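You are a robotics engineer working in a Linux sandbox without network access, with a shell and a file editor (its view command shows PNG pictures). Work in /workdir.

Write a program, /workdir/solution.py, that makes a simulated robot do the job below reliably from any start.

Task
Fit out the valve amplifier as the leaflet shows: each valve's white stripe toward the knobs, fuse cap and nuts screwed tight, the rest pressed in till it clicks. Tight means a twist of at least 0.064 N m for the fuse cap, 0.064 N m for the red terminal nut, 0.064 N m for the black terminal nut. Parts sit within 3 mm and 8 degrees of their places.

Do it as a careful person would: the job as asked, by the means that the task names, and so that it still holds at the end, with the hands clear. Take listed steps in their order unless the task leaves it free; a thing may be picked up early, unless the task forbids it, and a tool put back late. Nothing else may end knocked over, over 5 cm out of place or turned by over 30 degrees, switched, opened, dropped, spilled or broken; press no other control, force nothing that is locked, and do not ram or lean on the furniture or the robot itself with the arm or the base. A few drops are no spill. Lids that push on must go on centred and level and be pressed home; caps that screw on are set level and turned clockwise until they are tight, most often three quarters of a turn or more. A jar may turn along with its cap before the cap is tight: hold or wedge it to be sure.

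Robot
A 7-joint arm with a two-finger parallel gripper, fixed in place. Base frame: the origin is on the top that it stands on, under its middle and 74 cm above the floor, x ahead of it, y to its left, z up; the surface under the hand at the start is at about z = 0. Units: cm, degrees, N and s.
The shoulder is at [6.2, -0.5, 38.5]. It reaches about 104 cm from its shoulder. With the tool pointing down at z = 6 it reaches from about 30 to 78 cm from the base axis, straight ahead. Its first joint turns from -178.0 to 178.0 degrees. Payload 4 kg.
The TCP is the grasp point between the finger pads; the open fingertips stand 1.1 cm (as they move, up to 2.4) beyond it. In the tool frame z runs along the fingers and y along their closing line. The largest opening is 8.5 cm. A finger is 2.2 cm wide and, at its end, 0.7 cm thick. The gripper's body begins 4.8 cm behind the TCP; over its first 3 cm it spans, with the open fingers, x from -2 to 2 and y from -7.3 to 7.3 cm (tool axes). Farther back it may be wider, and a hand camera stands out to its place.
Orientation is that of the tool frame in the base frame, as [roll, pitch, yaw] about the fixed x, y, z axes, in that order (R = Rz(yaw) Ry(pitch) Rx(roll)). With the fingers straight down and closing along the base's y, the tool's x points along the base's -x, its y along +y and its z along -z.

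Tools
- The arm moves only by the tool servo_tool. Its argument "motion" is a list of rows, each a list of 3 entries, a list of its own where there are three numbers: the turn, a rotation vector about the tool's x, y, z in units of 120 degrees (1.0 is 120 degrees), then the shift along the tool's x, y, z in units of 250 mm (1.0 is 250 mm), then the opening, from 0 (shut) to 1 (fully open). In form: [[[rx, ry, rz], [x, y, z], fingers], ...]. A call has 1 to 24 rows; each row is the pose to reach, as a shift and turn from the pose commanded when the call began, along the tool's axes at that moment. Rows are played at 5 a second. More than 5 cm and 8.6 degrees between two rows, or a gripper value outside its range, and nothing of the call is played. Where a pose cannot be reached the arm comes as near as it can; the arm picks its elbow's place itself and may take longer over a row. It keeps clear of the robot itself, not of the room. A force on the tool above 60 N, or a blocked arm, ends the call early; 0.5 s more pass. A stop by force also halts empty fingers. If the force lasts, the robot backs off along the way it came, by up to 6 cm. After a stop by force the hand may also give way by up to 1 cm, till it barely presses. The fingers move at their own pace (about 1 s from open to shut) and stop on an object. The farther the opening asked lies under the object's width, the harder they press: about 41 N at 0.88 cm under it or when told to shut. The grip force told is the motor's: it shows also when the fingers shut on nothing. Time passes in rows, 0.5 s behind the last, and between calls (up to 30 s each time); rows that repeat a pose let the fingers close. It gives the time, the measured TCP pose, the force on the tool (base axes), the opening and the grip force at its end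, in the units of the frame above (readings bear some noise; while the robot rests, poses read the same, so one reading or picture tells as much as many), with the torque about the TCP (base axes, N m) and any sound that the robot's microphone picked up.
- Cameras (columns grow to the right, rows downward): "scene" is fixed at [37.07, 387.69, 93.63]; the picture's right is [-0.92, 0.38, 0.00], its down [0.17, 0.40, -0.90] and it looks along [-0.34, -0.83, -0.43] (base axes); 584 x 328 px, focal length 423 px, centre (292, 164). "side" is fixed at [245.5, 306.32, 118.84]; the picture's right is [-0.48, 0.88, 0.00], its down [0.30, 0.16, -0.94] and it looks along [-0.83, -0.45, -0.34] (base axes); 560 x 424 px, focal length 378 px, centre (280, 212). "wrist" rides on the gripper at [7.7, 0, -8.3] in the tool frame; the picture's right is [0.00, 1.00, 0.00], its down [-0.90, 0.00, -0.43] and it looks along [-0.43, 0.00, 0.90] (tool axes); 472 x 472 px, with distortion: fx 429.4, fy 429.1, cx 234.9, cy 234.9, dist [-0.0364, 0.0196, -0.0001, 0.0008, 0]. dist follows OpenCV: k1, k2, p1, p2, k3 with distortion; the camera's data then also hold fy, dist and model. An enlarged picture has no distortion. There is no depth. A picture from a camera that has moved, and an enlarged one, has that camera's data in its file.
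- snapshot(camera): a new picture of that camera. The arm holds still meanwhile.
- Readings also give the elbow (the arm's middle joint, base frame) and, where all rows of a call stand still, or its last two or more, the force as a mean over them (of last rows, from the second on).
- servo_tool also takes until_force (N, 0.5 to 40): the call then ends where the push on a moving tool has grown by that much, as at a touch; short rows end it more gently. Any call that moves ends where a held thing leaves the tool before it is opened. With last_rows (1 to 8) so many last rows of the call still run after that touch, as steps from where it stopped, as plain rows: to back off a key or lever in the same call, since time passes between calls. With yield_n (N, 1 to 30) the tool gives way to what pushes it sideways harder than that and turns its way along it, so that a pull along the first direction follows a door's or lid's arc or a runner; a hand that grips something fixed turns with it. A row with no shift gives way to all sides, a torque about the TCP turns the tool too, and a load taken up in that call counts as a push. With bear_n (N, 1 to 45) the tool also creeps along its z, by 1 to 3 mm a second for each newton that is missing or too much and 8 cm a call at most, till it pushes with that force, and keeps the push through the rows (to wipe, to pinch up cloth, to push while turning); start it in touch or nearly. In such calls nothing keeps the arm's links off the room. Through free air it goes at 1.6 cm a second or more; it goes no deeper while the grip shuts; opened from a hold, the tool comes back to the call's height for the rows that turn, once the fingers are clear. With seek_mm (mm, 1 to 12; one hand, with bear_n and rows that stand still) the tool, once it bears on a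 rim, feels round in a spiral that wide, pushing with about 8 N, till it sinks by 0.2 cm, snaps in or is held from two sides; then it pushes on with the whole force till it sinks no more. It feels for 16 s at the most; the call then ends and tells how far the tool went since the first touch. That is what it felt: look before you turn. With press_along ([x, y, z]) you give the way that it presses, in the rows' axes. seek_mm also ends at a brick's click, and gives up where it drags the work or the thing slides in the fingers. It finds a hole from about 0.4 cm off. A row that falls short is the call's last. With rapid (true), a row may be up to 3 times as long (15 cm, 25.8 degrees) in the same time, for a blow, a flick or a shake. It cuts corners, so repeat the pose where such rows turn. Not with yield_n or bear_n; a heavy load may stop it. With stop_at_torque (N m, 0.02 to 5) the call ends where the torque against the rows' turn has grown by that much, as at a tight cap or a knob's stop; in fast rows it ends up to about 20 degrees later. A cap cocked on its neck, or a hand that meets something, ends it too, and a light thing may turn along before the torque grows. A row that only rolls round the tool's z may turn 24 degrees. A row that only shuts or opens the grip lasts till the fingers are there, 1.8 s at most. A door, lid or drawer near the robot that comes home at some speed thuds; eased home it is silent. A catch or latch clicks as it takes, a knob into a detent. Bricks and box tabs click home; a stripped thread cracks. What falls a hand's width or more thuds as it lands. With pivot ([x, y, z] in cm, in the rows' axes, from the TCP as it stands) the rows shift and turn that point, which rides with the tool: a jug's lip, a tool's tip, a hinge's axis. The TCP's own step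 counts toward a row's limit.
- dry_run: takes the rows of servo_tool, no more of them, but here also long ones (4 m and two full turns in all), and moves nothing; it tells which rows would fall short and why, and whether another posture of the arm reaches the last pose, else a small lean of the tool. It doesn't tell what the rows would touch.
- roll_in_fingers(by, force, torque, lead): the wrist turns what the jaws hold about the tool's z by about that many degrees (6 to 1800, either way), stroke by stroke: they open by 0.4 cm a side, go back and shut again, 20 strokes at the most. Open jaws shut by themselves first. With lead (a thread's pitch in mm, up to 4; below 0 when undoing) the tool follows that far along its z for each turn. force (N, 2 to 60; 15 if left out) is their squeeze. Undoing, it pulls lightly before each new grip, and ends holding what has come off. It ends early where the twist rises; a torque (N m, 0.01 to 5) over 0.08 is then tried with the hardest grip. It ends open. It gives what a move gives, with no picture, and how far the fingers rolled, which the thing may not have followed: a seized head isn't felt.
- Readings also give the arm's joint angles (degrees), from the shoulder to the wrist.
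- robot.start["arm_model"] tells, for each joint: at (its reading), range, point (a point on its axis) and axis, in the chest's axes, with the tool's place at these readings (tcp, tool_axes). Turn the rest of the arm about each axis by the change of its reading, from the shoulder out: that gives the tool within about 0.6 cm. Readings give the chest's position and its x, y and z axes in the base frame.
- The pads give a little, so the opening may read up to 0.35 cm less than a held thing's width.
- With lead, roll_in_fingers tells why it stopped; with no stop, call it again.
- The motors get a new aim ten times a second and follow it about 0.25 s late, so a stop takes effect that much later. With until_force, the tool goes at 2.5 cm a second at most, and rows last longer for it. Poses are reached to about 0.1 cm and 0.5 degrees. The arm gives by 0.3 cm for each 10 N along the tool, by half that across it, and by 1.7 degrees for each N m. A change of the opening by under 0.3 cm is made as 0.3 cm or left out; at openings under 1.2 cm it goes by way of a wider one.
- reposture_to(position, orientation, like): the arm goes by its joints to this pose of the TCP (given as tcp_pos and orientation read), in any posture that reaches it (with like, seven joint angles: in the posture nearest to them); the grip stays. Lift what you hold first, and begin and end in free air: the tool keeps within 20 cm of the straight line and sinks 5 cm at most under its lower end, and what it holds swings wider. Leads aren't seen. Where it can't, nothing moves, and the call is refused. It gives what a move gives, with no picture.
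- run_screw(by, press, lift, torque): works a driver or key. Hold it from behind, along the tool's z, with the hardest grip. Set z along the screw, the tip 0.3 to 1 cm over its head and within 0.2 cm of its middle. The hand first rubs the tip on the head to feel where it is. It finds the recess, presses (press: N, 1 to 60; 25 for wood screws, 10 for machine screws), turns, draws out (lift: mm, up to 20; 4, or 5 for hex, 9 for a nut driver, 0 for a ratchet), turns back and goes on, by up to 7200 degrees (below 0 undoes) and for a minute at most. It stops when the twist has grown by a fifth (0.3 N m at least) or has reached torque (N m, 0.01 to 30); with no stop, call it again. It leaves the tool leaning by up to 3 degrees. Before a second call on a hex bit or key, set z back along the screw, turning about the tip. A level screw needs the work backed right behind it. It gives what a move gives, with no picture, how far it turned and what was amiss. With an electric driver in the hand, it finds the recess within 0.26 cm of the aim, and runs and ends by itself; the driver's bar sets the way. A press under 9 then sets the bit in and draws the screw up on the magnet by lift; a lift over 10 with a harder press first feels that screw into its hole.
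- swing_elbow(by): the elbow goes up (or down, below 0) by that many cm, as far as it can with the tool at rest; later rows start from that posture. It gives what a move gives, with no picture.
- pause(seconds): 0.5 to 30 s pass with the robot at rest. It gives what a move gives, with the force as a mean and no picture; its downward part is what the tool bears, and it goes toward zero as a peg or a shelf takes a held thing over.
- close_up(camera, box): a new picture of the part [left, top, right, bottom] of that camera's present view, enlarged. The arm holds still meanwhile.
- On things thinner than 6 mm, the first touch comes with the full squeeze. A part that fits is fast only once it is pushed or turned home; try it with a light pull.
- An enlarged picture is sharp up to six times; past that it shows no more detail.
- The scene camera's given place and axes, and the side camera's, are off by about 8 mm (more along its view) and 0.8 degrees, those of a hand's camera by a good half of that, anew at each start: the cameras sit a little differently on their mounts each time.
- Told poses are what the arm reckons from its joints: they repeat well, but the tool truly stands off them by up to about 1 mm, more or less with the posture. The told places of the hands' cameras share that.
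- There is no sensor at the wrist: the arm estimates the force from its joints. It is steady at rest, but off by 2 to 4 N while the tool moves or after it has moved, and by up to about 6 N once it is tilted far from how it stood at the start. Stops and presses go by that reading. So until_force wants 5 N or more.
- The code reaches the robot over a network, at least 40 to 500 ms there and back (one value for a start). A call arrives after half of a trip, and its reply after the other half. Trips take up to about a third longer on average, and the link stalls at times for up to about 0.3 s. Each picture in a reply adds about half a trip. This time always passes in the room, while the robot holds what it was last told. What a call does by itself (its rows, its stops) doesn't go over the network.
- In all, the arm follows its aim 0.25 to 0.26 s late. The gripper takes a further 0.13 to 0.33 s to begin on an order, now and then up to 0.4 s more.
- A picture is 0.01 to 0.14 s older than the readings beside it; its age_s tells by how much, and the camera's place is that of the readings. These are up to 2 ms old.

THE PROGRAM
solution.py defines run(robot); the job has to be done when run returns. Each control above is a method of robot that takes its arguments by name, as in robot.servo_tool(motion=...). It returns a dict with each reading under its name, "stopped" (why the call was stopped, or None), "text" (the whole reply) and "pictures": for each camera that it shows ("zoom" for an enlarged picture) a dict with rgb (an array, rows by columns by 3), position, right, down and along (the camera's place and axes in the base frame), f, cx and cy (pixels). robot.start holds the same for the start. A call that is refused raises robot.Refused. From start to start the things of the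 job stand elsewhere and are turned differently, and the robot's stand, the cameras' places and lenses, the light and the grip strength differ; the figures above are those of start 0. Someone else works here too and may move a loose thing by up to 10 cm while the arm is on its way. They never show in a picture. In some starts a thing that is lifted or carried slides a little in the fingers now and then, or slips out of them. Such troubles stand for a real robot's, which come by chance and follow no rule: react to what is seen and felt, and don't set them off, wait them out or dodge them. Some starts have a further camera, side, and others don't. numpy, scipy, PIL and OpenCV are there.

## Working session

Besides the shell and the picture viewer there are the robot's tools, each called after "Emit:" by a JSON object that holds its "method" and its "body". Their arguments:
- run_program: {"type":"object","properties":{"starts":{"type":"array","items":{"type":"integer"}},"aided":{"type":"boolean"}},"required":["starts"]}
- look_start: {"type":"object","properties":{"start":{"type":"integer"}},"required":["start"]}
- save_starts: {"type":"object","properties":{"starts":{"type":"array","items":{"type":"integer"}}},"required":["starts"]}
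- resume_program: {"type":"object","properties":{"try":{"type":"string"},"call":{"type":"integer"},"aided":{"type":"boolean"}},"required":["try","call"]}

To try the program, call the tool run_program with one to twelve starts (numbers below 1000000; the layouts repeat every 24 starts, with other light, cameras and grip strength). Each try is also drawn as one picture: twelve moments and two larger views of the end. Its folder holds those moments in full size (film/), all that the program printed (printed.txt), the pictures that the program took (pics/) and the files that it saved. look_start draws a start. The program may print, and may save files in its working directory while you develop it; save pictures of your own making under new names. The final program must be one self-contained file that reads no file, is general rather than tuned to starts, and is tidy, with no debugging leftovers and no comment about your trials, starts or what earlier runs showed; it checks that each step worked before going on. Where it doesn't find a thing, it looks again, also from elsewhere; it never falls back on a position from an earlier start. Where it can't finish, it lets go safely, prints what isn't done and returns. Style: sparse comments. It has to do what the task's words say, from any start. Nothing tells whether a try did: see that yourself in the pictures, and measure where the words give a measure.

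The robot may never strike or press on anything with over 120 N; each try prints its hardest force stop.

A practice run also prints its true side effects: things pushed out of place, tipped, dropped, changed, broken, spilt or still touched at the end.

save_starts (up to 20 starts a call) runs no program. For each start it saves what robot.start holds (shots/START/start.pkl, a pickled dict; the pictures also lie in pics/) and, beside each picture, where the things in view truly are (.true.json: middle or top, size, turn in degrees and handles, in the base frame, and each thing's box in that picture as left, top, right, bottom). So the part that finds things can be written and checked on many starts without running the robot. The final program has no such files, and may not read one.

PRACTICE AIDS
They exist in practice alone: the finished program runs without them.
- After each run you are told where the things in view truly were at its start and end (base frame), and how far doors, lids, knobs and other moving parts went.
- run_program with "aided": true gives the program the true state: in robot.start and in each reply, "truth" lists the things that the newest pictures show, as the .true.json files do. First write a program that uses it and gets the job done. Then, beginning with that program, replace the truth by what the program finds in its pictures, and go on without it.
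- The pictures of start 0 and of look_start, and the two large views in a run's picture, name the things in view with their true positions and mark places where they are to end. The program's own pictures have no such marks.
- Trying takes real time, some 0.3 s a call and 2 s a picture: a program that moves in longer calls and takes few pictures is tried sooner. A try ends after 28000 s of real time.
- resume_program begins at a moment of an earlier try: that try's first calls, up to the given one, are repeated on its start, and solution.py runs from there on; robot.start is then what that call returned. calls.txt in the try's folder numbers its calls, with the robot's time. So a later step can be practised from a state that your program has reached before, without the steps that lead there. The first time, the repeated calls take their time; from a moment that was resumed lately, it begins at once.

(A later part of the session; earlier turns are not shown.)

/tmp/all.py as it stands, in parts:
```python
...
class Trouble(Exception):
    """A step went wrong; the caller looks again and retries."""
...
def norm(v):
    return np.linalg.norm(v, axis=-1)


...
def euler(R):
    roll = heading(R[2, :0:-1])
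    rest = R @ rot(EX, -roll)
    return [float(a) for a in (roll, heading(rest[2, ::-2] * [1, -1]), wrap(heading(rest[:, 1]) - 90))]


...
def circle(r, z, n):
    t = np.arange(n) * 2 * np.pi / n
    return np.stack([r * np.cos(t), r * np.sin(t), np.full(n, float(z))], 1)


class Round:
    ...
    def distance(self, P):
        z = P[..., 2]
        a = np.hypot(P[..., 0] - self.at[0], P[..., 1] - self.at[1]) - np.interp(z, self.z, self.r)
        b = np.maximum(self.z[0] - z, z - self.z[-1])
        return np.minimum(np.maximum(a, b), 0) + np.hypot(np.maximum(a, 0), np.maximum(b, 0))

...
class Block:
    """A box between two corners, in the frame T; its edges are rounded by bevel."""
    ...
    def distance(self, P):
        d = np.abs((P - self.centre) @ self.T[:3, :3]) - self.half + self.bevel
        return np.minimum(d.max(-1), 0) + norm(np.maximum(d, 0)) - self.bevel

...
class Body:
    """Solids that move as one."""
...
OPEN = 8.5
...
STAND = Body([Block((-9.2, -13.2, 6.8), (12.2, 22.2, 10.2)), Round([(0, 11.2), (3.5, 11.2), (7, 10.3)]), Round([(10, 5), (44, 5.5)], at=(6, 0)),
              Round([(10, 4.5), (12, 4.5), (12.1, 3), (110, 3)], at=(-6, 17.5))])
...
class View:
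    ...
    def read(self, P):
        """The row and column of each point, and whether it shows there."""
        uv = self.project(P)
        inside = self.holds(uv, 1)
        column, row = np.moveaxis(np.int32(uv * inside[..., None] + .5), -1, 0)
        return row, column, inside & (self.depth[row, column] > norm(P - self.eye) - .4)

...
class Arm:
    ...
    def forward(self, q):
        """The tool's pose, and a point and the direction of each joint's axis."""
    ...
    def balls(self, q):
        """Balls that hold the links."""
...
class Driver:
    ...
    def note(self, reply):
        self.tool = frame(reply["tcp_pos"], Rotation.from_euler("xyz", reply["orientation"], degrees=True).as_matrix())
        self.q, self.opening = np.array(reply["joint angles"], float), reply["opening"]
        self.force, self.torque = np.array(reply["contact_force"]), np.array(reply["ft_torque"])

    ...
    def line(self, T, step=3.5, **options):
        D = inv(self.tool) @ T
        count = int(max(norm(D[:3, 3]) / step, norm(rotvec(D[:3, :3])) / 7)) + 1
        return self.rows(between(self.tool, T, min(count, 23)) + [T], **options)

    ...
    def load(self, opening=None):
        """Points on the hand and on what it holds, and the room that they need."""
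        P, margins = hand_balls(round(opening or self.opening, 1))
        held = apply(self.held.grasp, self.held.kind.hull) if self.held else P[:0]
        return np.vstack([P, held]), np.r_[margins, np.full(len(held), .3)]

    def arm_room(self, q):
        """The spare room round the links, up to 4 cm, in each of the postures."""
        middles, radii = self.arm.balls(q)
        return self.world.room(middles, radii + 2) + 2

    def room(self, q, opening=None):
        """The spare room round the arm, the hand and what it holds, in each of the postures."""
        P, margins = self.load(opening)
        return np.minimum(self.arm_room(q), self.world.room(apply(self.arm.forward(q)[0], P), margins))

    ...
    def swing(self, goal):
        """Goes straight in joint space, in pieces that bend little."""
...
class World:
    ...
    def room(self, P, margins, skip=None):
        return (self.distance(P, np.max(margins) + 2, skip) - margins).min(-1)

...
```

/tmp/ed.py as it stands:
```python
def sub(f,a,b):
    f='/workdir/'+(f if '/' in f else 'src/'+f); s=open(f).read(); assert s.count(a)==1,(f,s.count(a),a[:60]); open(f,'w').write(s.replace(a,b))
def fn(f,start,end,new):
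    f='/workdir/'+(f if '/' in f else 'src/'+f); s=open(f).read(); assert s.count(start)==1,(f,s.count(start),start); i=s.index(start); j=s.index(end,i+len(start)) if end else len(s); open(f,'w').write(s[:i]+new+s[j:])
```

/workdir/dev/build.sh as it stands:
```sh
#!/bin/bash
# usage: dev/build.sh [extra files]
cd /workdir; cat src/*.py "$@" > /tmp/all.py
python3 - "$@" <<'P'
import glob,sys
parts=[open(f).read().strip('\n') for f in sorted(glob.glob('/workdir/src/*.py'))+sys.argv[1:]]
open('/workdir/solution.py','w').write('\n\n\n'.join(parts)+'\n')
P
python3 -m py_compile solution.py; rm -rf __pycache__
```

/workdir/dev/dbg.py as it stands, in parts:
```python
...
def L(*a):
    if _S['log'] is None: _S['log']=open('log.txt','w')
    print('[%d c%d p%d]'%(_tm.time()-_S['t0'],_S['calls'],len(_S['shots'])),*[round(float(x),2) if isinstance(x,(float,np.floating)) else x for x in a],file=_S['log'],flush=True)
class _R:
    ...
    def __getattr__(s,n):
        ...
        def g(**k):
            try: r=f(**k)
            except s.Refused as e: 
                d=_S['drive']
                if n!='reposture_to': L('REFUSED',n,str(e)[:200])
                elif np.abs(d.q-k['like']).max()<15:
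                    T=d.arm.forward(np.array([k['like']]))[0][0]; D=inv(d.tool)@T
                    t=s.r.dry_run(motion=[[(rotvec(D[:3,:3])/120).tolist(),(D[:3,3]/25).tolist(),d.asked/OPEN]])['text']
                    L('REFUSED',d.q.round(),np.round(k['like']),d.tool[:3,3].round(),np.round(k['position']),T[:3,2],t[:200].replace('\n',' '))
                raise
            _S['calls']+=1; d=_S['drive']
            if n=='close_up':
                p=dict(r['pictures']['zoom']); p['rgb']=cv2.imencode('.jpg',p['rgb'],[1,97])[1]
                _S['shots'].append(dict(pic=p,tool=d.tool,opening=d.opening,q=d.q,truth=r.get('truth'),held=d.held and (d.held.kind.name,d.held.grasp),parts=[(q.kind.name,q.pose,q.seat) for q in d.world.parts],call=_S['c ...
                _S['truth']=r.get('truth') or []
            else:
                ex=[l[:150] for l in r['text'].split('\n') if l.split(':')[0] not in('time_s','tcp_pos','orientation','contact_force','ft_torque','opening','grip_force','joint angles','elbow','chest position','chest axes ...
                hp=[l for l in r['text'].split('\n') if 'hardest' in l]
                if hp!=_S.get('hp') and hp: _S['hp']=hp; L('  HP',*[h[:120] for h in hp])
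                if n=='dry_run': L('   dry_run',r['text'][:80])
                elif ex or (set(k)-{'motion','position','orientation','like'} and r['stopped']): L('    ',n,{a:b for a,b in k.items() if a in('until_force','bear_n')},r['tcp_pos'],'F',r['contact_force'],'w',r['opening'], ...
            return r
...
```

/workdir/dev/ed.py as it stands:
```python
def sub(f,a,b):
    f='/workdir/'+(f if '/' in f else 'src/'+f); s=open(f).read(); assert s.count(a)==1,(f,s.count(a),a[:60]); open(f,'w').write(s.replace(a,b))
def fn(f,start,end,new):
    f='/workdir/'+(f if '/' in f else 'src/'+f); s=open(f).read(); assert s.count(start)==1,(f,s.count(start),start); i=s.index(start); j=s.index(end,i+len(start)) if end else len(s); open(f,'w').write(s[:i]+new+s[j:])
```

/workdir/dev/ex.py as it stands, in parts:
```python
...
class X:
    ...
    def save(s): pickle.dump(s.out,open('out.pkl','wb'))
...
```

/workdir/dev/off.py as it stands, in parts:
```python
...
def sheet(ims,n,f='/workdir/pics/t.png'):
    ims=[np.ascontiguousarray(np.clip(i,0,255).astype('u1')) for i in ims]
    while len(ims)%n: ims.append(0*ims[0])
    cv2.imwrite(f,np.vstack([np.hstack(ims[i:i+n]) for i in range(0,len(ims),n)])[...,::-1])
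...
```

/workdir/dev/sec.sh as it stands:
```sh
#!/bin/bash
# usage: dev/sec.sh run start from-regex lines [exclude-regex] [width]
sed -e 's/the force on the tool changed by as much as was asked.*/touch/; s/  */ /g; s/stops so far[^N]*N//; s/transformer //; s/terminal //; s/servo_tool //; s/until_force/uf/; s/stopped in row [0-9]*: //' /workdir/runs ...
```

```bash
cd /workdir; head -5 runs/032_start34/log.txt | cut -c1-200; sed -n 24,34p runs/032_start34/calls.txt | tr '\n' ';'; grep -m2 "Refused\|Blocked" runs/032_start34/log.txt | cut -c1-300; grep "REFUSED" runs/032_start36/log.txt | sed 's/  */ /g' | cut -c1-200
```

```text
[54 c31 p13]    dry_run every row is in reach
[57 c34 p13]    dry_run every row is in reach
[60 c37 p13]    dry_run every row is in reach
[62 c40 p13]    dry_run every row is in reach
[64 c42 p13]    dry_run every row is in reach
24 70.1 s reposture_to;25 70.2 s close_up;26 74.6 s reposture_to;27 74.7 s close_up;28 77.9 s reposture_to;29 79.8 s reposture_to;30 81.2 s reposture_to;31 81.5 s dry_run;32 84.9 s servo_tool;33 86.5 s reposture_to;34 86.9 s dry_run;    raise Blocked(str(refusal)) from None
<run_path>.Blocked: 1.0011764705882353 is not a number from 0 to 1
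[2072 c1086 p173] REFUSED [-96. -18. -92. 95. -96. 8. -48.] [ -92. -15. -86. 97. -105. 1. -49.] [68. 13. 71.] [67. 4. 73.] [ 0.99 -0.12 -0.1 ] would fall short: row 1 (row 1: the arm would meet the ro
[2075 c1089 p174] REFUSED [-96. -18. -93. 95. -96. 8. -49.] [-95. -7. -94. 102. -90. 18. -47.] [68. 13. 71.] [65. 13. 66.] [ 0.93 0.27 -0.24] every row is in reach
[2079 c1091 p174] REFUSED [-94. -12. -85. 102. -93. 26. -48.] [-86. -10. -80. 102. -87. 28. -48.] [65. 13. 66.] [63. 15. 67.] [ 0.91 0.34 -0.25] would fall short: row 1 (row 1: the arm would meet the 
[2141 c1128 p181] REFUSED [ -75. -2. -87. 124. -108. -12. -14.] [ -84. -4. -98. 124. -108. -15. -11.] [55. 6. 45.] [54. 6. 44.] [ 0.79 -0.1 -0.6 ] every row is in reach
[2144 c1131 p181] REFUSED [-66. 2. -89. 125. -99. -28. -17.] [ -79. -4. -100. 126. -104. -26. -10.] [53. 6. 44.] [52. 6. 43.] [ 0.78 -0.19 -0.59] every row is in reach
[2149 c1135 p181] REFUSED [ -64. -2. -89. 126. -104. -31. -8.] [ -75. -4. -99. 127. -104. -30. -6.] [51. 5. 44.] [51. 5. 43.] [ 0.78 -0.23 -0.59] every row is in reach
[2151 c1137 p181] REFUSED [ -74. -4. -98. 127. -104. -30. -6.] [ -88. -8. -109. 127. -107. -27. -2.] [51. 5. 43.] [51. 5. 41.] [ 0.75 -0.26 -0.61] every row is in reach
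[2154 c1139 p181] REFUSED [-106. -5. -131. 128. -102. -31. -6.] [-101. -13. -119. 128. -110. -23. 1.] [51. 5. 41.] [51. 5. 38.] [ 0.7 -0.29 -0.65] every row is in reach
```

```bash
cd /workdir; python3 - <<'E'
exec(open('dev/ed.py').read())
sub('dev/dbg.py',"d.asked/OPEN]])['text']","min(1,d.asked/OPEN)]])['text']")
sub('dev/dbg.py',"T[:3,2],t[:200].replace('\\n',' '))","T[:3,2],t[:30].replace('\\n',' '),str(e)[:200])")
E
cat > /tmp/x.py <<'E'
def get_to_know(d):
    w=d.world; w.walls=Body([]); w.explored=True
    def go(q,tag):
        q=np.array(q,float); T=d.arm.forward(q[None])[0][0]
        try:
            r=d.robot.r.reposture_to(position=T[:3,3].tolist(),orientation=euler(T[:3,:3]),like=q.tolist()); d.note(r); L(tag,'ok',q.round(),(d.q-q).round()); return True
        except d.robot.Refused as e: L(tag,'NO',d.q.round(),q.round(),d.arm.forward(q[None])[1][0,3].round(),d.arm_room(q[None]),str(e)[:300]); return False
    L(d.q,d.tool[:3,3])
    for q in ([-75,-2,-87,124,-108,-12,-14],[-84,-4,-98,124,-108,-15,-11],[-75,2,-87,124,-108,-30,-14],[-79,-4,-100,126,-104,-26,-10],[-75,10,-87,124,-108,-30,-14],[-75,5,-87,124,-108,-30,-14],[-75,-2,-87,124,-108,-30,-14],[-75,-6,-87,124,-108,-30,-14],[-85,-6,-97,124,-108,-30,-14],[-85,-12,-97,124,-108,-30,-14],[-91,-13,-110,101,-108,-39,-14],[-91,-20,-110,101,-108,-39,-14]):
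        go(q,'t')
    raise Trouble('x')
E
dev/build.sh dev/dbg.py /tmp/x.py
```

```text
(no output)
```

Emit:
{"method": "resume_program", "body": {"try": "032_start34", "call": 30}}

```text
start 34: the program crashed; ended at 80 s after 0 calls; force stops 0; side effects: none; picture: runs/033_start34/film.png
truly, at the start (base frame, cm): fuse middle [29.4, 42.2, 1.6], turned -90.0 degrees; transformer cover middle [38.3, -3.1, 2.9], turned 12.0 degrees; capacitor middle [27.9, -5.1, 1.8], turned 150.0 degrees; lamp lens middle [22.8, 52.5, 0.8], turned -178.0 degrees; large knob middle [14.9, -12.8, 0.9], turned -65.0 degrees; small valve middle [23.0, 41.9, 1.4], turned -29.0 degrees; small valve middle [4.8, 30.5, 1.4], turned -44.0 degrees; valve shield middle [13.2, 44.0, 2.1], turned -115.0 degrees; valve shield middle [47.5, 49.9, 2.1], turned 40.0 degrees; medium valve middle [49.6, 60.3, 1.8], turned 79.0 degrees; large valve middle [6.3, 61.3, 2.0], turned 144.0 degrees; large valve middle [39.7, 33.6, 2.0], turned -3.0 degrees; amplifier chassis middle [26.0, 19.0, 5.3], turned -90.0 degrees; valve holder middle [33.0, 49.0, 0.8], turned -90.0 degrees; leaflet middle [53.4, 19.0, 13.3], turned -90.0 degrees; orange knob middle [20.0, 63.4, 0.8], turned -90.0 degrees
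truly, at the end (base frame, cm): transformer cover middle [38.3, -3.1, 2.9], turned 12.0 degrees; capacitor middle [27.9, -5.1, 1.8], turned 150.0 degrees; large knob middle [14.9, -12.8, 0.9], turned -65.0 degrees; small valve middle [23.0, 41.9, 1.4], turned -29.0 degrees; small valve middle [4.8, 30.5, 1.4], turned -44.0 degrees; valve shield middle [13.2, 44.0, 2.1], turned -115.0 degrees; valve shield middle [47.5, 49.9, 2.1], turned 40.0 degrees; medium valve middle [49.6, 60.3, 1.8], turned 79.0 degrees; large valve middle [6.3, 61.3, 2.0], turned 144.0 degrees; large valve middle [39.7, 33.6, 2.0], turned -3.0 degrees; amplifier chassis middle [26.0, 19.0, 5.3], turned -90.0 degrees; leaflet middle [53.4, 19.0, 13.3], turned -90.0 degrees
(s,robot,world)
          ~~^^^^^^^^^^^^^^^
  File "solution.py", line 748, in __init__
    picture = robot.start["pictures"]["wrist"]
              ~~~~~~~~~~~~~~~~~~~~~~~^^^^^^^^^
KeyError: 'wrist'

Traceback (most recent call last):
  File "solution.py", line 2225, in run
    d=_S['drive']; L('END'); _pk.dump(dict(shots=_S['shots'],mount=d.mount,camera=d.camera,amp=d.world.amp and d.world.amp.pose,wood=d.world.wood,leaflet=d.world.leaflet and d.world.leaflet.pose,holder=d.world.holder and d.world.holder.pose,start={k:v for k,v in robot.start.items() if k!='pictures'}),open('data.pkl','wb'))
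                                                                   ^^^^^^^
AttributeError: 'NoneType' object has no attribute 'mount'
```

```bash
cd /workdir; cat >> /tmp/x.py <<'E'
_r0=run
def run(robot):
    robot.start['pictures']=_pk.load(open('/workdir/shots/0/start.pkl','rb'))['pictures']; _r0(robot)
E
dev/build.sh dev/dbg.py /tmp/x.py
```

```text
(no output)
```

Emit:
{"method": "resume_program", "body": {"try": "032_start34", "call": 30}}

```text
start 34: the program ran to its end; ended at 98 s after 12 calls; force stops 0; side effects: none; picture: runs/034_start34/film.png
truly, at the start (base frame, cm): fuse middle [29.4, 42.2, 1.6], turned -90.0 degrees; transformer cover middle [38.3, -3.1, 2.9], turned 12.0 degrees; capacitor middle [27.9, -5.1, 1.8], turned 150.0 degrees; lamp lens middle [22.8, 52.5, 0.8], turned -178.0 degrees; large knob middle [14.9, -12.8, 0.9], turned -65.0 degrees; small valve middle [23.0, 41.9, 1.4], turned -29.0 degrees; small valve middle [4.8, 30.5, 1.4], turned -44.0 degrees; valve shield middle [13.2, 44.0, 2.1], turned -115.0 degrees; valve shield middle [47.5, 49.9, 2.1], turned 40.0 degrees; medium valve middle [49.6, 60.3, 1.8], turned 79.0 degrees; large valve middle [6.3, 61.3, 2.0], turned 144.0 degrees; large valve middle [39.7, 33.6, 2.0], turned -3.0 degrees; amplifier chassis middle [26.0, 19.0, 5.3], turned -90.0 degrees; valve holder middle [33.0, 49.0, 0.8], turned -90.0 degrees; leaflet middle [53.4, 19.0, 13.3], turned -90.0 degrees; orange knob middle [20.0, 63.4, 0.8], turned -90.0 degrees
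truly, at the end (base frame, cm): transformer cover middle [38.3, -3.1, 2.9], turned 12.0 degrees; capacitor middle [27.9, -5.1, 1.8], turned 150.0 degrees; large knob middle [14.9, -12.8, 0.9], turned -65.0 degrees; small valve middle [23.0, 41.9, 1.4], turned -29.0 degrees; small valve middle [4.8, 30.5, 1.4], turned -44.0 degrees; valve shield middle [13.2, 44.0, 2.1], turned -115.0 degrees; valve shield middle [47.5, 49.9, 2.1], turned 40.0 degrees; medium valve middle [49.6, 60.3, 1.8], turned 79.0 degrees; large valve middle [6.3, 61.3, 2.0], turned 144.0 degrees; large valve middle [39.7, 33.6, 2.0], turned -3.0 degrees; leaflet middle [53.4, 19.0, 13.3], turned -90.0 degrees
Stopped: x.
Not done: transformer cover, transformer cover, capacitor, capacitor, fuse, fuse cap, red terminal nut, black terminal nut, lamp lens, large knob, small knob, small valve, small valve, valve shield, valve shield, medium valve, large valve, large valve
```

```bash
cd /workdir; sed 's/  */ /g' runs/034_start34/log.txt | cut -c1-330
```

```text
[0 c0 p0] [ 80.5 16.7 37.9 128. -7.8 62.4 -91.4] [17.55 13.69 26.04]
[3 c0 p0] t ok [ -75. -2. -87. 124. -108. -12. -14.] [ 2. 0. 1. 0. 3. -0. -3.]
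[3 c0 p0] t ok [ -84. -4. -98. 124. -108. -15. -11.] [-0. -0. -0. 0. 1. -0. -1.]
[4 c0 p0] t ok [ -75. 2. -87. 124. -108. -30. -14.] [-1. -1. 0. 0. -1. 1. 1.]
[5 c0 p0] t ok [ -79. -4. -100. 126. -104. -26. -10.] [ 4. -2. 6. -0. -2. 2. 2.]
[5 c0 p0] t ok [ -75. 10. -87. 124. -108. -30. -14.] [ 0. -1. 1. 0. -1. 1. 1.]
[6 c0 p0] t ok [ -75. 5. -87. 124. -108. -30. -14.] [ 1. -1. 1. 0. -0. 1. 0.]
[6 c0 p0] t ok [ -75. -2. -87. 124. -108. -30. -14.] [-0. -1. 0. 0. -0. 1. 0.]
[7 c0 p0] t ok [ -75. -6. -87. 124. -108. -30. -14.] [-1. -0. -0. -0. -0. 0. 0.]
[7 c0 p0] t NO [ -76. -6. -88. 124. -108. -30. -14.] [ -85. -6. -97. 124. -108. -30. -14.] [ 4. 5. 80.] [3.54] it found no way there; nothing moved
[7 c0 p0] t NO [ -76. -6. -88. 124. -108. -30. -14.] [ -85. -12. -97. 124. -108. -30. -14.] [ 4. 9. 79.] [0.65] it found no way there; nothing moved
[7 c0 p0] t NO [ -76. -6. -88. 124. -108. -30. -14.] [ -91. -13. -110. 101. -108. -39. -14.] [ 5. 10. 79.] [0.73] it found no way there; nothing moved
[7 c0 p0] t NO [ -76. -6. -88. 124. -108. -30. -14.] [ -91. -20. -110. 101. -108. -39. -14.] [ 5. 15. 78.] [-0.17] it found no way there; nothing moved
[7 c0 p0] END
```

```bash
cd /workdir; cat > /tmp/x.py <<'E'
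def get_to_know(d):
    w=d.world; w.walls=Body([]); w.explored=True; rg=np.random.default_rng(1); out=[]
    mast=Body(STAND.solids[3:])
    def go(q):
        T=d.arm.forward(q[None])[0][0]
        try:
            r=d.robot.r.reposture_to(position=T[:3,3].tolist(),orientation=euler(T[:3,:3]),like=q.tolist()); d.note(r); return True
        except d.robot.Refused as e: return False
    for walk in range(60):
        while True:
            q=np.array([rg.uniform(40,130),rg.uniform(3,45),rg.uniform(-50,80),rg.uniform(70,135),rg.uniform(-60,60),rg.uniform(30,80),rg.uniform(-90,90)])
            T=d.arm.forward(q[None])[0][0]; m,r=d.arm.balls(q[None]); g=(mast.distance(m,30)-r).min()
            if 6<g<8 and T[2,3]>32 and d.room(q[None])[0]>1.9 and norm(T[:2,3]-[-6,17.5])>22: break
        try: d.swing((q+d.q)/2) if 0 else None
        except Trouble: pass
        if not go(q): out.append((d.q.copy(),q,False,'far')); continue
        for k in range(14):
            q=d.q+[4,0,rg.normal(0,2),0,0,0,0]
            if d.room(q[None])[0]<-.5 or d.arm.forward(q[None])[0][0][2,3]<30: break
            a=d.q.copy(); ok=go(q); out.append((a,q,ok,d.q.copy()))
            if not ok: break
    _pk.dump(out,open('walk.pkl','wb'))
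    raise Trouble('x')
_r0=run
def run(robot):
    robot.start['pictures']=_pk.load(open('/workdir/shots/0/start.pkl','rb'))['pictures']; _r0(robot)
E
dev/build.sh dev/dbg.py /tmp/x.py
```

```text
(no output)
```

Emit:
{"method": "resume_program", "body": {"try": "032_start34", "call": 30}}

```text
start 34: the program ran to its end; ended at 763 s after 454 calls; force stops 1, the hardest at 60 N; side effects: none; picture: runs/035_start34/film.png
truly, at the start (base frame, cm): fuse middle [29.4, 42.2, 1.6], turned -90.0 degrees; transformer cover middle [38.3, -3.1, 2.9], turned 12.0 degrees; capacitor middle [27.9, -5.1, 1.8], turned 150.0 degrees; lamp lens middle [22.8, 52.5, 0.8], turned -178.0 degrees; large knob middle [14.9, -12.8, 0.9], turned -65.0 degrees; small valve middle [23.0, 41.9, 1.4], turned -29.0 degrees; small valve middle [4.8, 30.5, 1.4], turned -44.0 degrees; valve shield middle [13.2, 44.0, 2.1], turned -115.0 degrees; valve shield middle [47.5, 49.9, 2.1], turned 40.0 degrees; medium valve middle [49.6, 60.3, 1.8], turned 79.0 degrees; large valve middle [6.3, 61.3, 2.0], turned 144.0 degrees; large valve middle [39.7, 33.6, 2.0], turned -3.0 degrees; amplifier chassis middle [26.0, 19.0, 5.3], turned -90.0 degrees; valve holder middle [33.0, 49.0, 0.8], turned -90.0 degrees; leaflet middle [53.4, 19.0, 13.3], turned -90.0 degrees; orange knob middle [20.0, 63.4, 0.8], turned -90.0 degrees
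truly, at the end (base frame, cm): transformer cover middle [38.3, -3.1, 2.9], turned 12.0 degrees; capacitor middle [27.9, -5.1, 1.8], turned 150.0 degrees; large knob middle [14.9, -12.8, 0.9], turned -65.0 degrees; small valve middle [23.0, 41.9, 1.4], turned -29.0 degrees; small valve middle [4.8, 30.5, 1.4], turned -44.0 degrees; valve shield middle [13.2, 44.0, 2.1], turned -115.0 degrees; valve shield middle [47.5, 49.9, 2.1], turned 40.0 degrees; medium valve middle [49.6, 60.3, 1.8], turned 79.0 degrees; large valve middle [6.3, 61.3, 2.0], turned 144.0 degrees; large valve middle [39.7, 33.6, 2.0], turned -3.0 degrees
Stopped: x.
Not done: transformer cover, transformer cover, capacitor, capacitor, fuse, fuse cap, red terminal nut, black terminal nut, lamp lens, large knob, small knob, small valve, small valve, valve shield, valve shield, medium valve, large valve, large valve
```

```bash
cd /workdir; OMP_NUM_THREADS=1 python3 - <<'E'
exec(open('dev/off.py').read())
o=pickle.load(open('runs/035_start34/walk.pkl','rb')); arm=Arm(pickle.load(open('runs/035_start34/data.pkl','rb'))['start']); mast=Body(STAND.solids[3:])
print(len(o),sum(isinstance(x[3],str) for x in o))
def g(q):
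    m,r=arm.balls(q[None]); d=(mast.distance(m,30)-r)[0]; return round(d.min(),1),d.argmin()
ok=[(g(x[3]),np.abs(x[3]-x[1]).max()) for x in o if x[2]]
print('ok',sorted((float(a[0]),int(a[1]),round(float(b))) for a,b in ok)[:25])
print('no',sorted((float(g(x[1])[0]),int(g(x[1])[1]),round(x[1][1]),round(x[1][2])) for x in o if not x[2] and not isinstance(x[3],str)))
E
```

```text
394 0
ok [(-0.4, 2, 1), (-0.3, 8, 1), (-0.3, 8, 2), (0.0, 8, 1), (0.0, 8, 2), (-0.0, 8, 3), (0.1, 2, 3), (0.1, 4, 0), (0.1, 8, 1), (0.2, 8, 1), (0.3, 8, 2), (0.4, 2, 3), (0.4, 8, 1), (0.4, 8, 3), (0.4, 8, 4), (0.6, 5, 1), (0.7, 4, 2), (0.7, 8, 2), (0.8, 8, 3), (0.9, 8, 0), (0.9, 8, 1), (0.9, 8, 1), (0.9, 8, 2), (1.1, 2, 0), (1.1, 2, 1)]
no [(-0.1, 8, 23, -13), (0.3, 8, 22, 12), (0.6, 8, 20, 22), (0.8, 8, 22, -6), (1.0, 8, 19, 66), (1.1, 8, 19, 37), (1.1, 8, 19, 65), (1.1, 8, 20, 69), (1.3, 8, 18, 36), (1.4, 8, 19, -3), (1.8, 2, 8, -27), (1.9, 8, 22, -35), (2.0, 2, 4, -10), (2.2, 8, 17, 20), (2.3, 8, 22, -26), (2.4, 1, 16, -31), (2.4, 1, 18, -28), (2.6, 1, 14, -31), (3.0, 1, 25, -52), (3.1, 8, 12, 56), (3.1, 8, 14, 0), (3.2, 8, 13, 64), (3.3, 1, 17, -37), (4.3, 1, 4, -18), (4.5, 1, 12, -28), (4.7, 1, 4, -4), (4.9, 1, 3, 2), (4.9, 1, 11, -24), (5.0, 8, 7, 8), (5.1, 8, 11, -14), (5.2, 1, 4, -15), (5.5, 1, 14, -41), (6.3, 1, 4, 4), (6.4, 1, 6, -11), (6.4, 8, 5, 5), (6.6, 8, 8, -14)]
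```

```bash
cd /workdir; OMP_NUM_THREADS=1 python3 - <<'E'
exec(open('dev/off.py').read())
o=pickle.load(open('runs/035_start34/walk.pkl','rb')); arm=Arm(pickle.load(open('runs/035_start34/data.pkl','rb'))['start'])
im=np.full((500,500,3),255,np.uint8)
def px(p): return (int((p[0]+20)*10),int(500-(p[1]+10)*10))
cv2.circle(im,px((-6,17.5)),30,(0,0,0),1); cv2.circle(im,px((6,0)),3,(0,0,0),-1)
for a,q,ok,b in o:
    P=arm.forward(q[None])[1][0]; e=P[3]; f=e+(P[5]-e)*.1
    c=(0,160,0) if ok else (255,0,0); cv2.circle(im,px(e),3,c,-1); cv2.line(im,px(e),px(f),c,1)
sheet([im],1)
for a,q,ok,b in o:
    if not ok and q[1]<9: print(a.round(),(q-a).round()[[0,2]],arm.forward(q[None])[0][0][:3,3].round(),arm.forward(q[None])[1][0][5].round())
E
```

```text
[ 78.   4.  -4.  91. -26.  38. -11.] [4. 1.] [ 2. 57. 59.] [ 8. 34. 78.]
[ 78.   4.   4.  80. -22.  52. -47.] [ 4. -0.] [ 7. 56. 63.] [12. 34. 84.]
[ 81.   4. -10. 102.  -3.  32. -62.] [ 4. -0.] [-0. 53. 49.] [ 3. 33. 72.]
[74.  5.  3. 80. 50. 77. 42.] [4. 2.] [41. 35. 64.] [16. 34. 83.]
[ 65.   8. -14.  92.  46.  42.  33.] [4. 0.] [28. 54. 56.] [11. 36. 75.]
[ 68.   4. -15.  86.  21.  62.  31.] [ 4. -4.] [16. 48. 55.] [ 7. 34. 81.]
[ 70.   8. -26. 108.  55.  41. -86.] [ 4. -1.] [13. 51. 45.] [ 1. 33. 67.]
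[ 67.   4. -16.  88. -50.  31. -78.] [4. 1.] [-2. 61. 69.] [ 9. 34. 80.]
[ 83.   3.   4.  71. -46.  72.  28.] [ 4. -2.] [-11.  49.  72.] [ 9. 33. 89.]
[ 67.   6. -10.  86. -59.  72.  68.] [ 4. -1.] [-13.  47.  65.] [12. 35. 80.]
[ 86.   7.   7. 111. -34.  48.  22.] [4. 1.] [-1. 43. 38.] [10. 33. 65.]
```

View /workdir/pics/t.png

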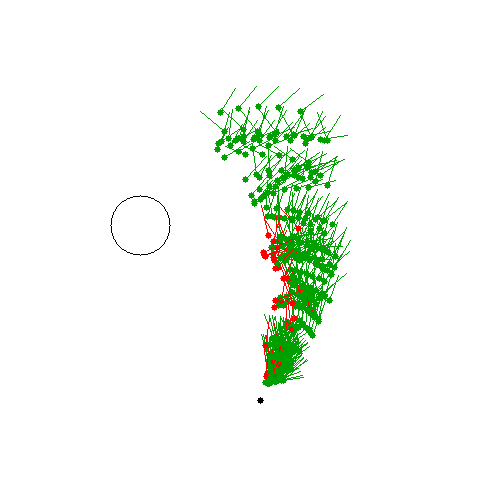

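```bash
cd /workdir; OMP_NUM_THREADS=1 python3 - <<'E'
exec(open('dev/off.py').read())
o=pickle.load(open('runs/035_start34/walk.pkl','rb')); arm=Arm(pickle.load(open('runs/035_start34/data.pkl','rb'))['start'])
Q=np.array([b if ok else q for a,q,ok,b in o]); ok=np.array([x[2] for x in o]); m,r=arm.balls(Q)
res=[]
for c in product(np.arange(-10,8,1.),np.arange(6,28,1.),np.arange(70,110,2.)):
    g=(norm(m-c)-r).min(1); s=np.sort(g[~ok]); t=s[-3]; res.append(((g[ok]<t).sum(),c,t,s[-1]))
res.sort(key=lambda x:x[0])
for x in res[:6]: print(x[0],np.array(x[1]),round(x[2],1),round(x[3],1))
E
python3 -c "
from PIL import Image
a=Image.open('/workdir/runs/031_start51/film/11_819s.png'); print(a.size); a.crop((100,10,260,170)).resize((480,480),Image.LANCZOS).save('/workdir/pics/t.png')"
```

```text
79 [ -7.  18. 106.] 24.4 24.9
80 [ -4.  18. 108.] 25.0 25.6
81 [ -7.  19. 106.] 24.8 25.3
81 [ -3.  17. 104.] 20.9 21.5
82 [ -9.  20. 108.] 27.6 28.0
83 [ -8.  18. 104.] 23.2 23.6
(640, 400)
```

View /workdir/pics/t.png

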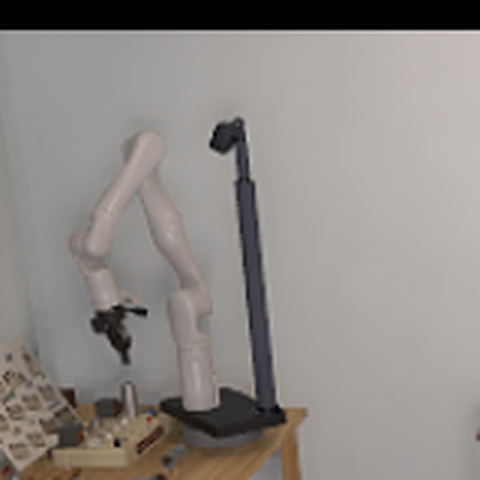

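```bash
cd /workdir; OMP_NUM_THREADS=1 python3 - <<'E'
exec(open('dev/off.py').read())
o=pickle.load(open('runs/035_start34/walk.pkl','rb')); arm=Arm(pickle.load(open('runs/035_start34/data.pkl','rb'))['start'])
Q=np.array([b if ok else q for a,q,ok,b in o]); ok=np.array([x[2] for x in o]); m,r=arm.balls(Q)
res=[]
for x,y0,y1,z0,z1 in product(np.arange(-2,7,1.),np.arange(6,17,1.),np.arange(19,28,2.),np.arange(72,86,2.),(88,94)):
    g=(Block((-8,y0,z0),(x,y1,z1)).distance(m)-r).min(1); s=np.sort(g[~ok]); t=s[-1]; res.append(((g[ok]<t).sum(),(x,y0,y1,z0,z1),t))
res.sort(key=lambda x:x[0])
for x in res[:6]: print(x[0],np.array(x[1]),round(x[2],1))
for b in (Block((-8,11.5,78),(2,23.5,90)),Block((-8,10.5,79),(3,24.5,90))):
    g=(b.distance(m)-r).min(1); print(np.sort(g[~ok]).round(1),(g[ok]<0).sum(),(g[ok]<1).sum())
E
```

```text
129 [-2. 10. 27. 84. 88.] 3.3
129 [-2. 10. 27. 84. 94.] 3.3
131 [ 3. 11. 19. 84. 88.] 0.8
131 [ 3. 11. 19. 84. 94.] 0.8
131 [ 3. 11. 21. 84. 88.] 0.8
131 [ 3. 11. 21. 84. 94.] 0.8
[-5.2 -4.6 -4.5 -4.4 -4.3 -4.  -3.9 -3.8 -3.8 -3.8 -3.7 -3.6 -3.5 -3.2 -3.2 -3.1 -2.7 -2.6 -2.6 -2.6 -2.  -2.  -1.9 -1.4 -1.2 -1.2 -1.1 -0.9 -0.5 -0.5 -0.3 -0.   0.
  0.1  0.5  0.8] 187 278
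[-5.3 -5.2 -5.  -5.  -5.  -4.8 -4.6 -4.5 -4.5 -4.4 -4.2 -4.2 -4.1 -4.1 -4.1 -4.  -3.8 -3.6 -3.4 -3.3 -3.  -2.9 -2.8 -2.7 -2.3 -2.3 -2.1 -2.  -1.7 -1.5 -1.5 -1.3 -1.1
 -1.  -0.8 -0.4] 269 317
```

```bash
cd /workdir; for s in 32 36 42 72 75; do grep -B7 "slipped out" runs/032_start$s/log.txt | grep -E "plan|took|left the|slipped|inhand" | sed 's/  */ /g; s/stopped.*left the tool.*/LEFT/; s/^\[[0-9]* /[/' | cut -c1-130; done
```

```text
[c1130 p181] plan 9.7 goal [12.91 47.97 0. ] 0 hold [1.78 0. 3.05] lean 23/70 open 1.2 2.2
[c1143 p183] took w 3.33 3.3
[c1144 p183] servo_tool {} [45.48, 32.14, 17.09] F [0.0, 0.9, 1.8] w 2.13 heard: thud LEFT
[c1144 p183] TROUBLE the large valve slipped out
[c1240 p203] plan 5.3 goal [ 6.9 53.96 0. ] 0 hold [1.27 0. 7.77] lean 18/80 open 2.2 2.2
[c1251 p205] took w 4.28 4.44
[c1252 p205] servo_tool {} [41.34, 60.76, 16.51] F [0.7, 1.1, 1.8] w 3.25 LEFT
[c1252 p205] TROUBLE the large valve slipped out
[c768 p118] plan 2.7 goal [24.88 -9.33 5.9 ] 0 hold [0.35 0. 2.99] lean 10/9 open 2.2 2.2
[c780 p120] took w 2.36 2.38
[c783 p120] reposture_to {} [24.06, -38.56, 19.92] F [3.8, -2.4, 1.4] w 1.21 heard: thud LEFT
[c783 p120] TROUBLE the small knob slipped out
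[c1983 p162] plan 5.2 goal [ 9.87 44.02 2.05] 90 hold [1.16 0. 4.33] lean 29/30 open 0.6 2.2
[c1996 p164] took w 4.08 4.1
[c1997 p164] servo_tool {} [10.61, 26.07, 17.18] F [3.1, -1.0, 0.5] w 2.92 LEFT
[c1997 p164] TROUBLE the valve shield slipped out
[c2038 p173] plan 2.2 goal [30.59 0.83 5.6 ] 0 hold [-0.13 0. 7.93] lean 10/9 open 2.2 2.2
[c2052 p175] took w 4.08 4.1
[c2055 p175] reposture_to {} [5.36, 44.06, 29.81] F [2.7, -0.1, 0.2] w 2.92 heard: thud LEFT
[c2055 p175] TROUBLE the valve shield slipped out
[c1274 p194] plan 2.0 goal [37.72 31.16 2.05] 90 hold [1.16 0. 6.53] lean 29/30 open 2.2 2.2
[c1287 p196] took w 4.09 4.1
[c1290 p196] reposture_to {} [26.54, 20.91, 21.15] F [1.1, -1.9, -0.3] w 2.92 heard: thud LEFT
[c1290 p196] TROUBLE the valve shield slipped out
[c303 p68] plan 2.5 goal [33.41 6.22 5.81] 0 hold [0.36 0. 4.78] lean 10/9 open 2.2 2.2
[c317 p70] took w 0.59 0.6
[c318 p70] servo_tool {} [47.22, 5.2, 18.24] F [-1.1, -1.0, 0.2] w 0.0 LEFT
[c318 p70] TROUBLE the fuse slipped out
[c325 p73] plan 28.2 goal [33.41 6.22 5.81] 0 hold [2.31 0. 3.35] lean 0/90 open 2.2 2.2
[c339 p75] took w 0.57 0.6
[c345 p75] TROUBLE the fuse slipped out
```

```bash
cd /workdir; f(){ awk -v a=$2 -v b=$3 '{c=substr($2,2)+0} c>=a && c<=b' runs/032_start$1/log.txt | grep -E "plan|free turn|turned|felt|TROUBLE|servo" | sed 's/  */ /g; s/^\[[0-9]* /[/; s/ p[0-9]*\]/]/; s/the force on the tool changed.*/touch/' ; }; f 41 600 760 | awk 'NR<6 || /TROUB|plan|free/ {print; next} {l=$0} END{print l}' | cut -c1-140; f 41 700 730 | tail -5| cut -c1-100; echo; f 72 290 372 | cut -c1-130 | awk 'NR<7||NR%4==0||/TROUB/'; echo; f 42 250 345 | cut -c1-130 | awk 'NR<7||NR%4==0||/TROUB/';  f 42 560 740 | cut -c1-130 | awk 'NR<7||NR%8==0||/TROUB/'
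```

```text
[c602] turned 1188 9.41 tq 0.1 0.1 -0.0
[c607] turned 1320 9.44 tq 0.17 0.12 0.05
[c612] turned 1452 9.35 tq 0.07 0.17 -0.1
[c617] turned 1584 9.35 tq 0.24 0.26 -0.01
[c622] turned 1716 9.3 tq 0.1 0.2 -0.1
[c730] TROUBLE the black terminal nut isn't tight
[c732] plan 3.2 goal [ 17.24 -16.94 6.12] 0 hold [0.55 0. 2.63] lean 18/18 open 2.2 2.2
[c742] free turn [60 72]
[c756] turned 396 8.76 tq 0.33 0.35 -0.02
[c712] turned 4092 8.96 tq 0.22 0.16 0.06
[c717] turned 4224 9.0 tq 0.18 0.06 0.11
[c722] turned 4356 8.97 tq 0.45 0.39 0.06
[c727] turned 4488 8.98 tq 0.4 0.32 0.09
[c730] TROUBLE the black terminal nut isn't tight

[c290] servo_tool {'until_force': 7} [30.49, -15.28, 10.89] F [2.8, -1.1, 0.3] w 3.37 stopped in row 5: touch
[c290] felt in [0.02 0.05 0.02] F [ 2.8 -1.1 0.3] 
[c301] servo_tool {} [29.94, -15.76, 14.19] F [-0.9, 1.2, 24.2] w 0.0 heard: snap
[c310] plan 2.5 goal [33.36 6.27 5.82] 0 hold [0.36 0. 4.78] lean 10/10 open 2.2 2.2
[c333] felt in [-0.06 -0.03 -0.03] F [-0.5 -2. 0.1] 
[c343] plan 2.0 goal [33.36 6.27 7.17] 0 hold [0.31 0. 3.05] lean 10/9 open 2.2 2.2
[c366] servo_tool {'until_force': 7} [33.16, 6.46, 10.58] F [2.1, -0.4, 1.0] w 2.2 stopped in row 7: touch
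[c372] TROUBLE the fuse cap isn't tight

[c256] servo_tool {'until_force': 7} [37.19, 10.25, 10.98] F [2.7, -0.9, 1.6] w 3.35 stopped in row 5: touch
[c256] felt in [-0. -0. 0.01] F [ 2.7 -0.9 1.6] 
[c263] servo_tool {} [37.23, 10.24, 10.83] F [-2.3, -2.0, 34.3] w 3.35 heard: snap
[c272] plan 2.1 goal [24.18 28.03 5.8 ] 0 hold [-0. 0. 4.81] lean 0/0 open 2.2 2.2
[c295] felt in [0.01 0. 0.04] F [ 2.8 -0.7 3.6] 
[c305] plan 2.1 goal [24.18 28.03 7.15] 0 hold [0.31 0. 3.05] lean 9/10 open 2.2 2.2
[c333] servo_tool {'until_force': 7} [23.98, 27.86, 10.69] F [1.9, -1.0, -1.7] w 2.12 stopped in row 6: touch
[c339] TROUBLE the fuse cap isn't tight
[c341] plan 1.3 goal [24.18 28.03 7.15] 0 hold [-0.2 0. 3.08] lean 0/0 open 2.2 2.2
[c560] turned 360 9.71 tq -0.07 -0.06 -0.01
[c565] turned 480 9.73 tq 0.08 0.05 0.03
[c570] turned 600 9.63 tq 0.09 0.06 0.03
[c575] turned 720 9.68 tq -0.01 -0.01 0.0
[c580] turned 840 9.69 tq 0.01 -0.01 0.02
[c585] turned 960 9.55 tq -0.01 -0.02 0.01
[c595] turned 1200 9.5 tq -0.05 -0.11 0.06
[c635] turned 2160 9.35 tq -0.05 -0.15 0.1
[c675] turned 3120 9.2 tq 0.07 -0.01 0.08
[c715] turned 4080 9.3 tq -0.05 -0.05 0.0
[c733] TROUBLE the red terminal nut isn't tight
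```

```bash
cd /workdir; g(){ awk -v a=$2 -v b=$3 '{c=substr($2,2)+0} c>=a && c<=b' runs/032_start$1/log.txt | grep turned | awk '{printf "%s:%s/%s ", $5,$6,$10}'; echo; }; g 41 540 730; g 41 731 800; for x in "540 735" "736 935" "936 1130" "1131 1330" "1331 1500"; do g 42 $x; done; g 42 340 480;  dev/sec.sh 032 72 "c36[0-9] " 8 zzz 140; grep "FITTED.*\(nut\|cap \)" runs/032_start*/log.txt | sed 's/.*start//; s/.log.txt.*FITTED//; s/  */ /g; s/ tilt.*//' | cut -c1-80
```

```text
132:9.67/-0.08 264:9.51/-0.01 396:9.56/0.09 528:9.54/0.02 660:9.53/0.03 792:9.55/-0.09 924:9.49/0.01 1056:9.44/0.01 1188:9.41/-0.0 1320:9.44/0.05 1452:9.35/-0.1 1584:9.35/-0.01 1716:9.3/-0.1 1848:9.26/-0.01 1980:9.26/0.32 2112:9.22/-0.04 2244:9.09/0.11 2376:9.08/-0.01 2508:9.07/-0.01 2640:9.07/0.04 2772:9.05/0.05 2904:8.99/0.11 3036:8.97/0.02 3168:8.95/0.07 3300:8.95/0.04 3432:8.98/-0.01 3564:8.98/0.02 3696:9.0/0.02 3828:8.99/0.02 3960:8.96/0.01 4092:8.96/0.06 4224:9.0/0.11 4356:8.97/0.06 4488:8.98/0.09 
132:8.71/0.09 264:8.78/0.0 396:8.76/-0.02 528:8.75/0.04 660:8.77/0.09 792:8.75/0.04 924:8.77/0.14 1056:8.79/0.13 1188:8.77/0.31 
120:9.79/-0.05 240:9.66/0.02 360:9.71/-0.01 480:9.73/0.03 600:9.63/0.03 720:9.68/0.0 840:9.69/0.02 960:9.55/0.01 1080:9.56/-0.04 1200:9.5/0.06 1320:9.45/-0.02 1440:9.46/-0.03 1560:9.37/0.0 1680:9.4/-0.0 1800:9.3/-0.02 1920:9.33/-0.02 2040:9.21/0.08 2160:9.35/0.1 2280:9.2/-0.03 2400:9.19/-0.03 2520:9.18/-0.1 2640:9.22/0.02 2760:9.26/-0.01 2880:9.23/0.0 3000:9.25/0.01 3120:9.2/0.08 3240:9.24/0.02 3360:9.21/0.01 3480:9.23/0.04 3600:9.28/-0.01 3720:9.25/0.11 3840:9.29/0.03 3960:9.26/0.05 4080:9.3/0.0 4200:9.2/0.01 4320:9.26/-0.0 4440:9.28/-0.0 
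120:8.9/0.1 240:8.99/0.07 360:8.94/0.03 480:8.98/0.06 600:8.95/-0.01 720:8.98/0.1 840:8.92/0.02 960:8.93/-0.02 1080:8.97/-0.07 1200:8.9/0.04 1320:8.97/0.0 1440:8.91/0.15 1560:8.93/0.03 1680:8.85/-0.05 1800:8.94/-0.03 1920:8.98/0.12 2040:8.88/-0.02 2160:8.94/0.08 2280:8.96/-0.04 2400:8.87/-0.04 2520:8.98/0.02 2640:8.91/0.11 2760:8.95/0.02 2880:8.97/-0.01 3000:8.96/-0.01 3120:8.96/0.08 3240:9.0/0.09 3360:8.98/0.06 3480:8.96/0.01 3600:8.99/0.02 3720:8.89/0.06 3840:8.94/0.01 3960:8.95/0.0 4080:9.0/0.01 4200:8.95/0.03 4320:8.99/0.03 4440:8.88/0.04 
124:8.83/0.0 248:8.77/-0.05 372:8.77/0.04 496:8.75/-0.0 620:8.77/-0.02 744:8.85/0.03 868:8.78/0.02 992:8.86/0.0 1116:8.84/0.01 1240:8.82/-0.02 1364:8.83/0.05 1488:8.8/0.05 1612:8.77/-0.1 1736:8.8/0.07 1860:8.82/-0.01 1984:8.87/-0.03 2108:8.81/0.03 2232:8.85/0.08 2356:8.84/-0.09 2480:8.82/0.01 2604:8.83/0.01 2728:8.81/0.01 2852:8.83/0.03 2976:8.77/0.05 3100:8.87/-0.01 3224:8.77/0.03 3348:8.8/0.04 3472:8.76/-0.06 3596:8.85/0.01 3720:8.79/0.03 3844:8.76/0.07 3968:8.79/-0.02 4092:8.8/0.0 4216:8.81/-0.02 4340:8.85/0.07 4464:8.84/-0.03 
120:8.88/-0.02 240:8.85/0.07 360:8.87/0.05 480:8.93/0.09 600:8.85/0.08 720:8.91/0.06 840:8.9/-0.0 960:8.85/0.05 1080:8.85/-0.03 1200:8.92/-0.04 1320:8.83/0.13 1440:8.87/-0.01 1560:8.81/0.1 1680:8.85/0.01 1800:8.83/0.1 1920:8.9/0.06 2040:8.83/0.04 2160:8.87/0.01 2280:8.86/-0.01 2400:8.87/0.0 2520:8.85/-0.01 2640:8.86/0.07 2760:8.89/-0.03 2880:8.88/0.04 3000:8.9/-0.03 3120:8.84/-0.05 3240:8.82/-0.02 3360:8.94/-0.02 3480:8.87/-0.02 3600:8.92/0.03 3720:8.89/-0.02 3840:8.82/-0.07 3960:8.83/0.02 4080:8.9/0.02 4200:8.9/0.02 4320:8.87/0.02 4440:8.87/0.07 
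128:8.84/0.04 256:8.83/0.05 384:8.86/0.03 512:8.88/0.19 640:8.9/0.05 768:8.85/0.05 896:8.84/0.04 1024:8.85/0.19 1152:8.84/0.02 1280:8.87/0.1 1408:8.8/0.04 1536:8.83/0.08 1664:8.79/0.06 1792:8.88/0.04 1920:8.89/0.06 2048:8.87/0.15 2176:8.85/0.17 2304:8.81/0.04 2432:8.9/0.09 2560:8.9/0.16 2688:8.91/0.1 2816:8.77/0.08 2944:8.9/0.2 3072:8.84/0.1 3200:8.91/0.11 140:9.74/0.02 
176:10.62/-0.02 352:10.47/0.02 528:10.36/0.02 704:10.33/0.02 880:10.29/0.01 1056:10.15/0.05 1232:10.15/0.09 1408:10.11/0.04 1584:10.1/0.06 1760:10.15/0.02 1936:10.04/0.05 2112:10.11/0.01 2288:10.21/0.05 2464:10.1/0.04 2640:10.14/0.03 2816:10.07/0.09 2992:10.13/0.1 3168:10.11/0.05 3344:10.09/0.1 3520:10.12/0.07 3696:10.1/0.02 3872:10.08/0.03 4048:10.08/0.11 4224:10.1/0.1 4400:10.07/0.06 
[c360 p84] inhand [-0.02 0.08 0.05] 0.43 0.43 202 err [-0.02 0.09 0.06] tilt 0.1 0 yaw 120.0 -58.0
[c361 p85] amp shift [-0. 0. 0.02]
[c361 p85] free turn [24 76]
[c366 p85] {'uf': 7} [33.16, 6.46, 10.58] F [2.1, -0.4, 1.0] w 2.2 touch
[c366 p85] felt in [-0.01 0.01 0.39] F [ 2.1 -0.4 1. ] 
[c369 p85] turned 100 10.43 tq -0.1 -0.14 0.04
[c372 p85] TROUBLE the fuse cap isn't tight
[c374 p85] STEP fuse cap (-14, -6.8)
32 fuse cap True dz 0.0 err [-0.05 -0.01 0.02]
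32 red terminal nut True dz 0.0 err [ 0. -0.01 -0.13]
32 black terminal nut True dz 0.0 err [ 0.01 -0.01 -0.13]
36 fuse cap True dz 0.0 err [ 0. -0.01 0. ]
36 red terminal nut True dz 0.0 err [ 0.04 0.02 -0.15]
36 black terminal nut True dz 0.0 err [ 0.05 0.03 -0.15]
40 fuse cap True dz 0.0 err [ 0.08 -0.02 0.01]
40 red terminal nut True dz 0.0 err [-0.03 0.06 -0.14]
40 black terminal nut True dz 0.0 err [-0.03 0.08 -0.14]
41 fuse cap True dz 0.0 err [ 0.02 -0.01 0.02]
41 red terminal nut True dz 0.0 err [ 0.03 0.05 -0.13]
41 black terminal nut True dz 0.0 err [-0.06 0.06 -0.13]
42 fuse cap True dz 0.0 err [-0.02 0.03 -0. ]
42 red terminal nut True dz 0.0 err [-0.01 0.03 -0.15]
42 black terminal nut True dz 0.0 err [-0.01 0.03 -0.15]
43 fuse cap True dz 0.0 err [0.06 0.01 0.02]
43 red terminal nut True dz 0.0 err [-0.03 -0.03 -0.13]
43 black terminal nut True dz 0.0 err [-0.02 -0.02 -0.13]
72 fuse cap True dz 0.0 err [-0.04 0.07 0.02]
72 red terminal nut True dz 0.0 err [ 0.04 -0.03 -0.13]
72 black terminal nut True dz 0.0 err [ 0.05 -0.03 -0.13]
```

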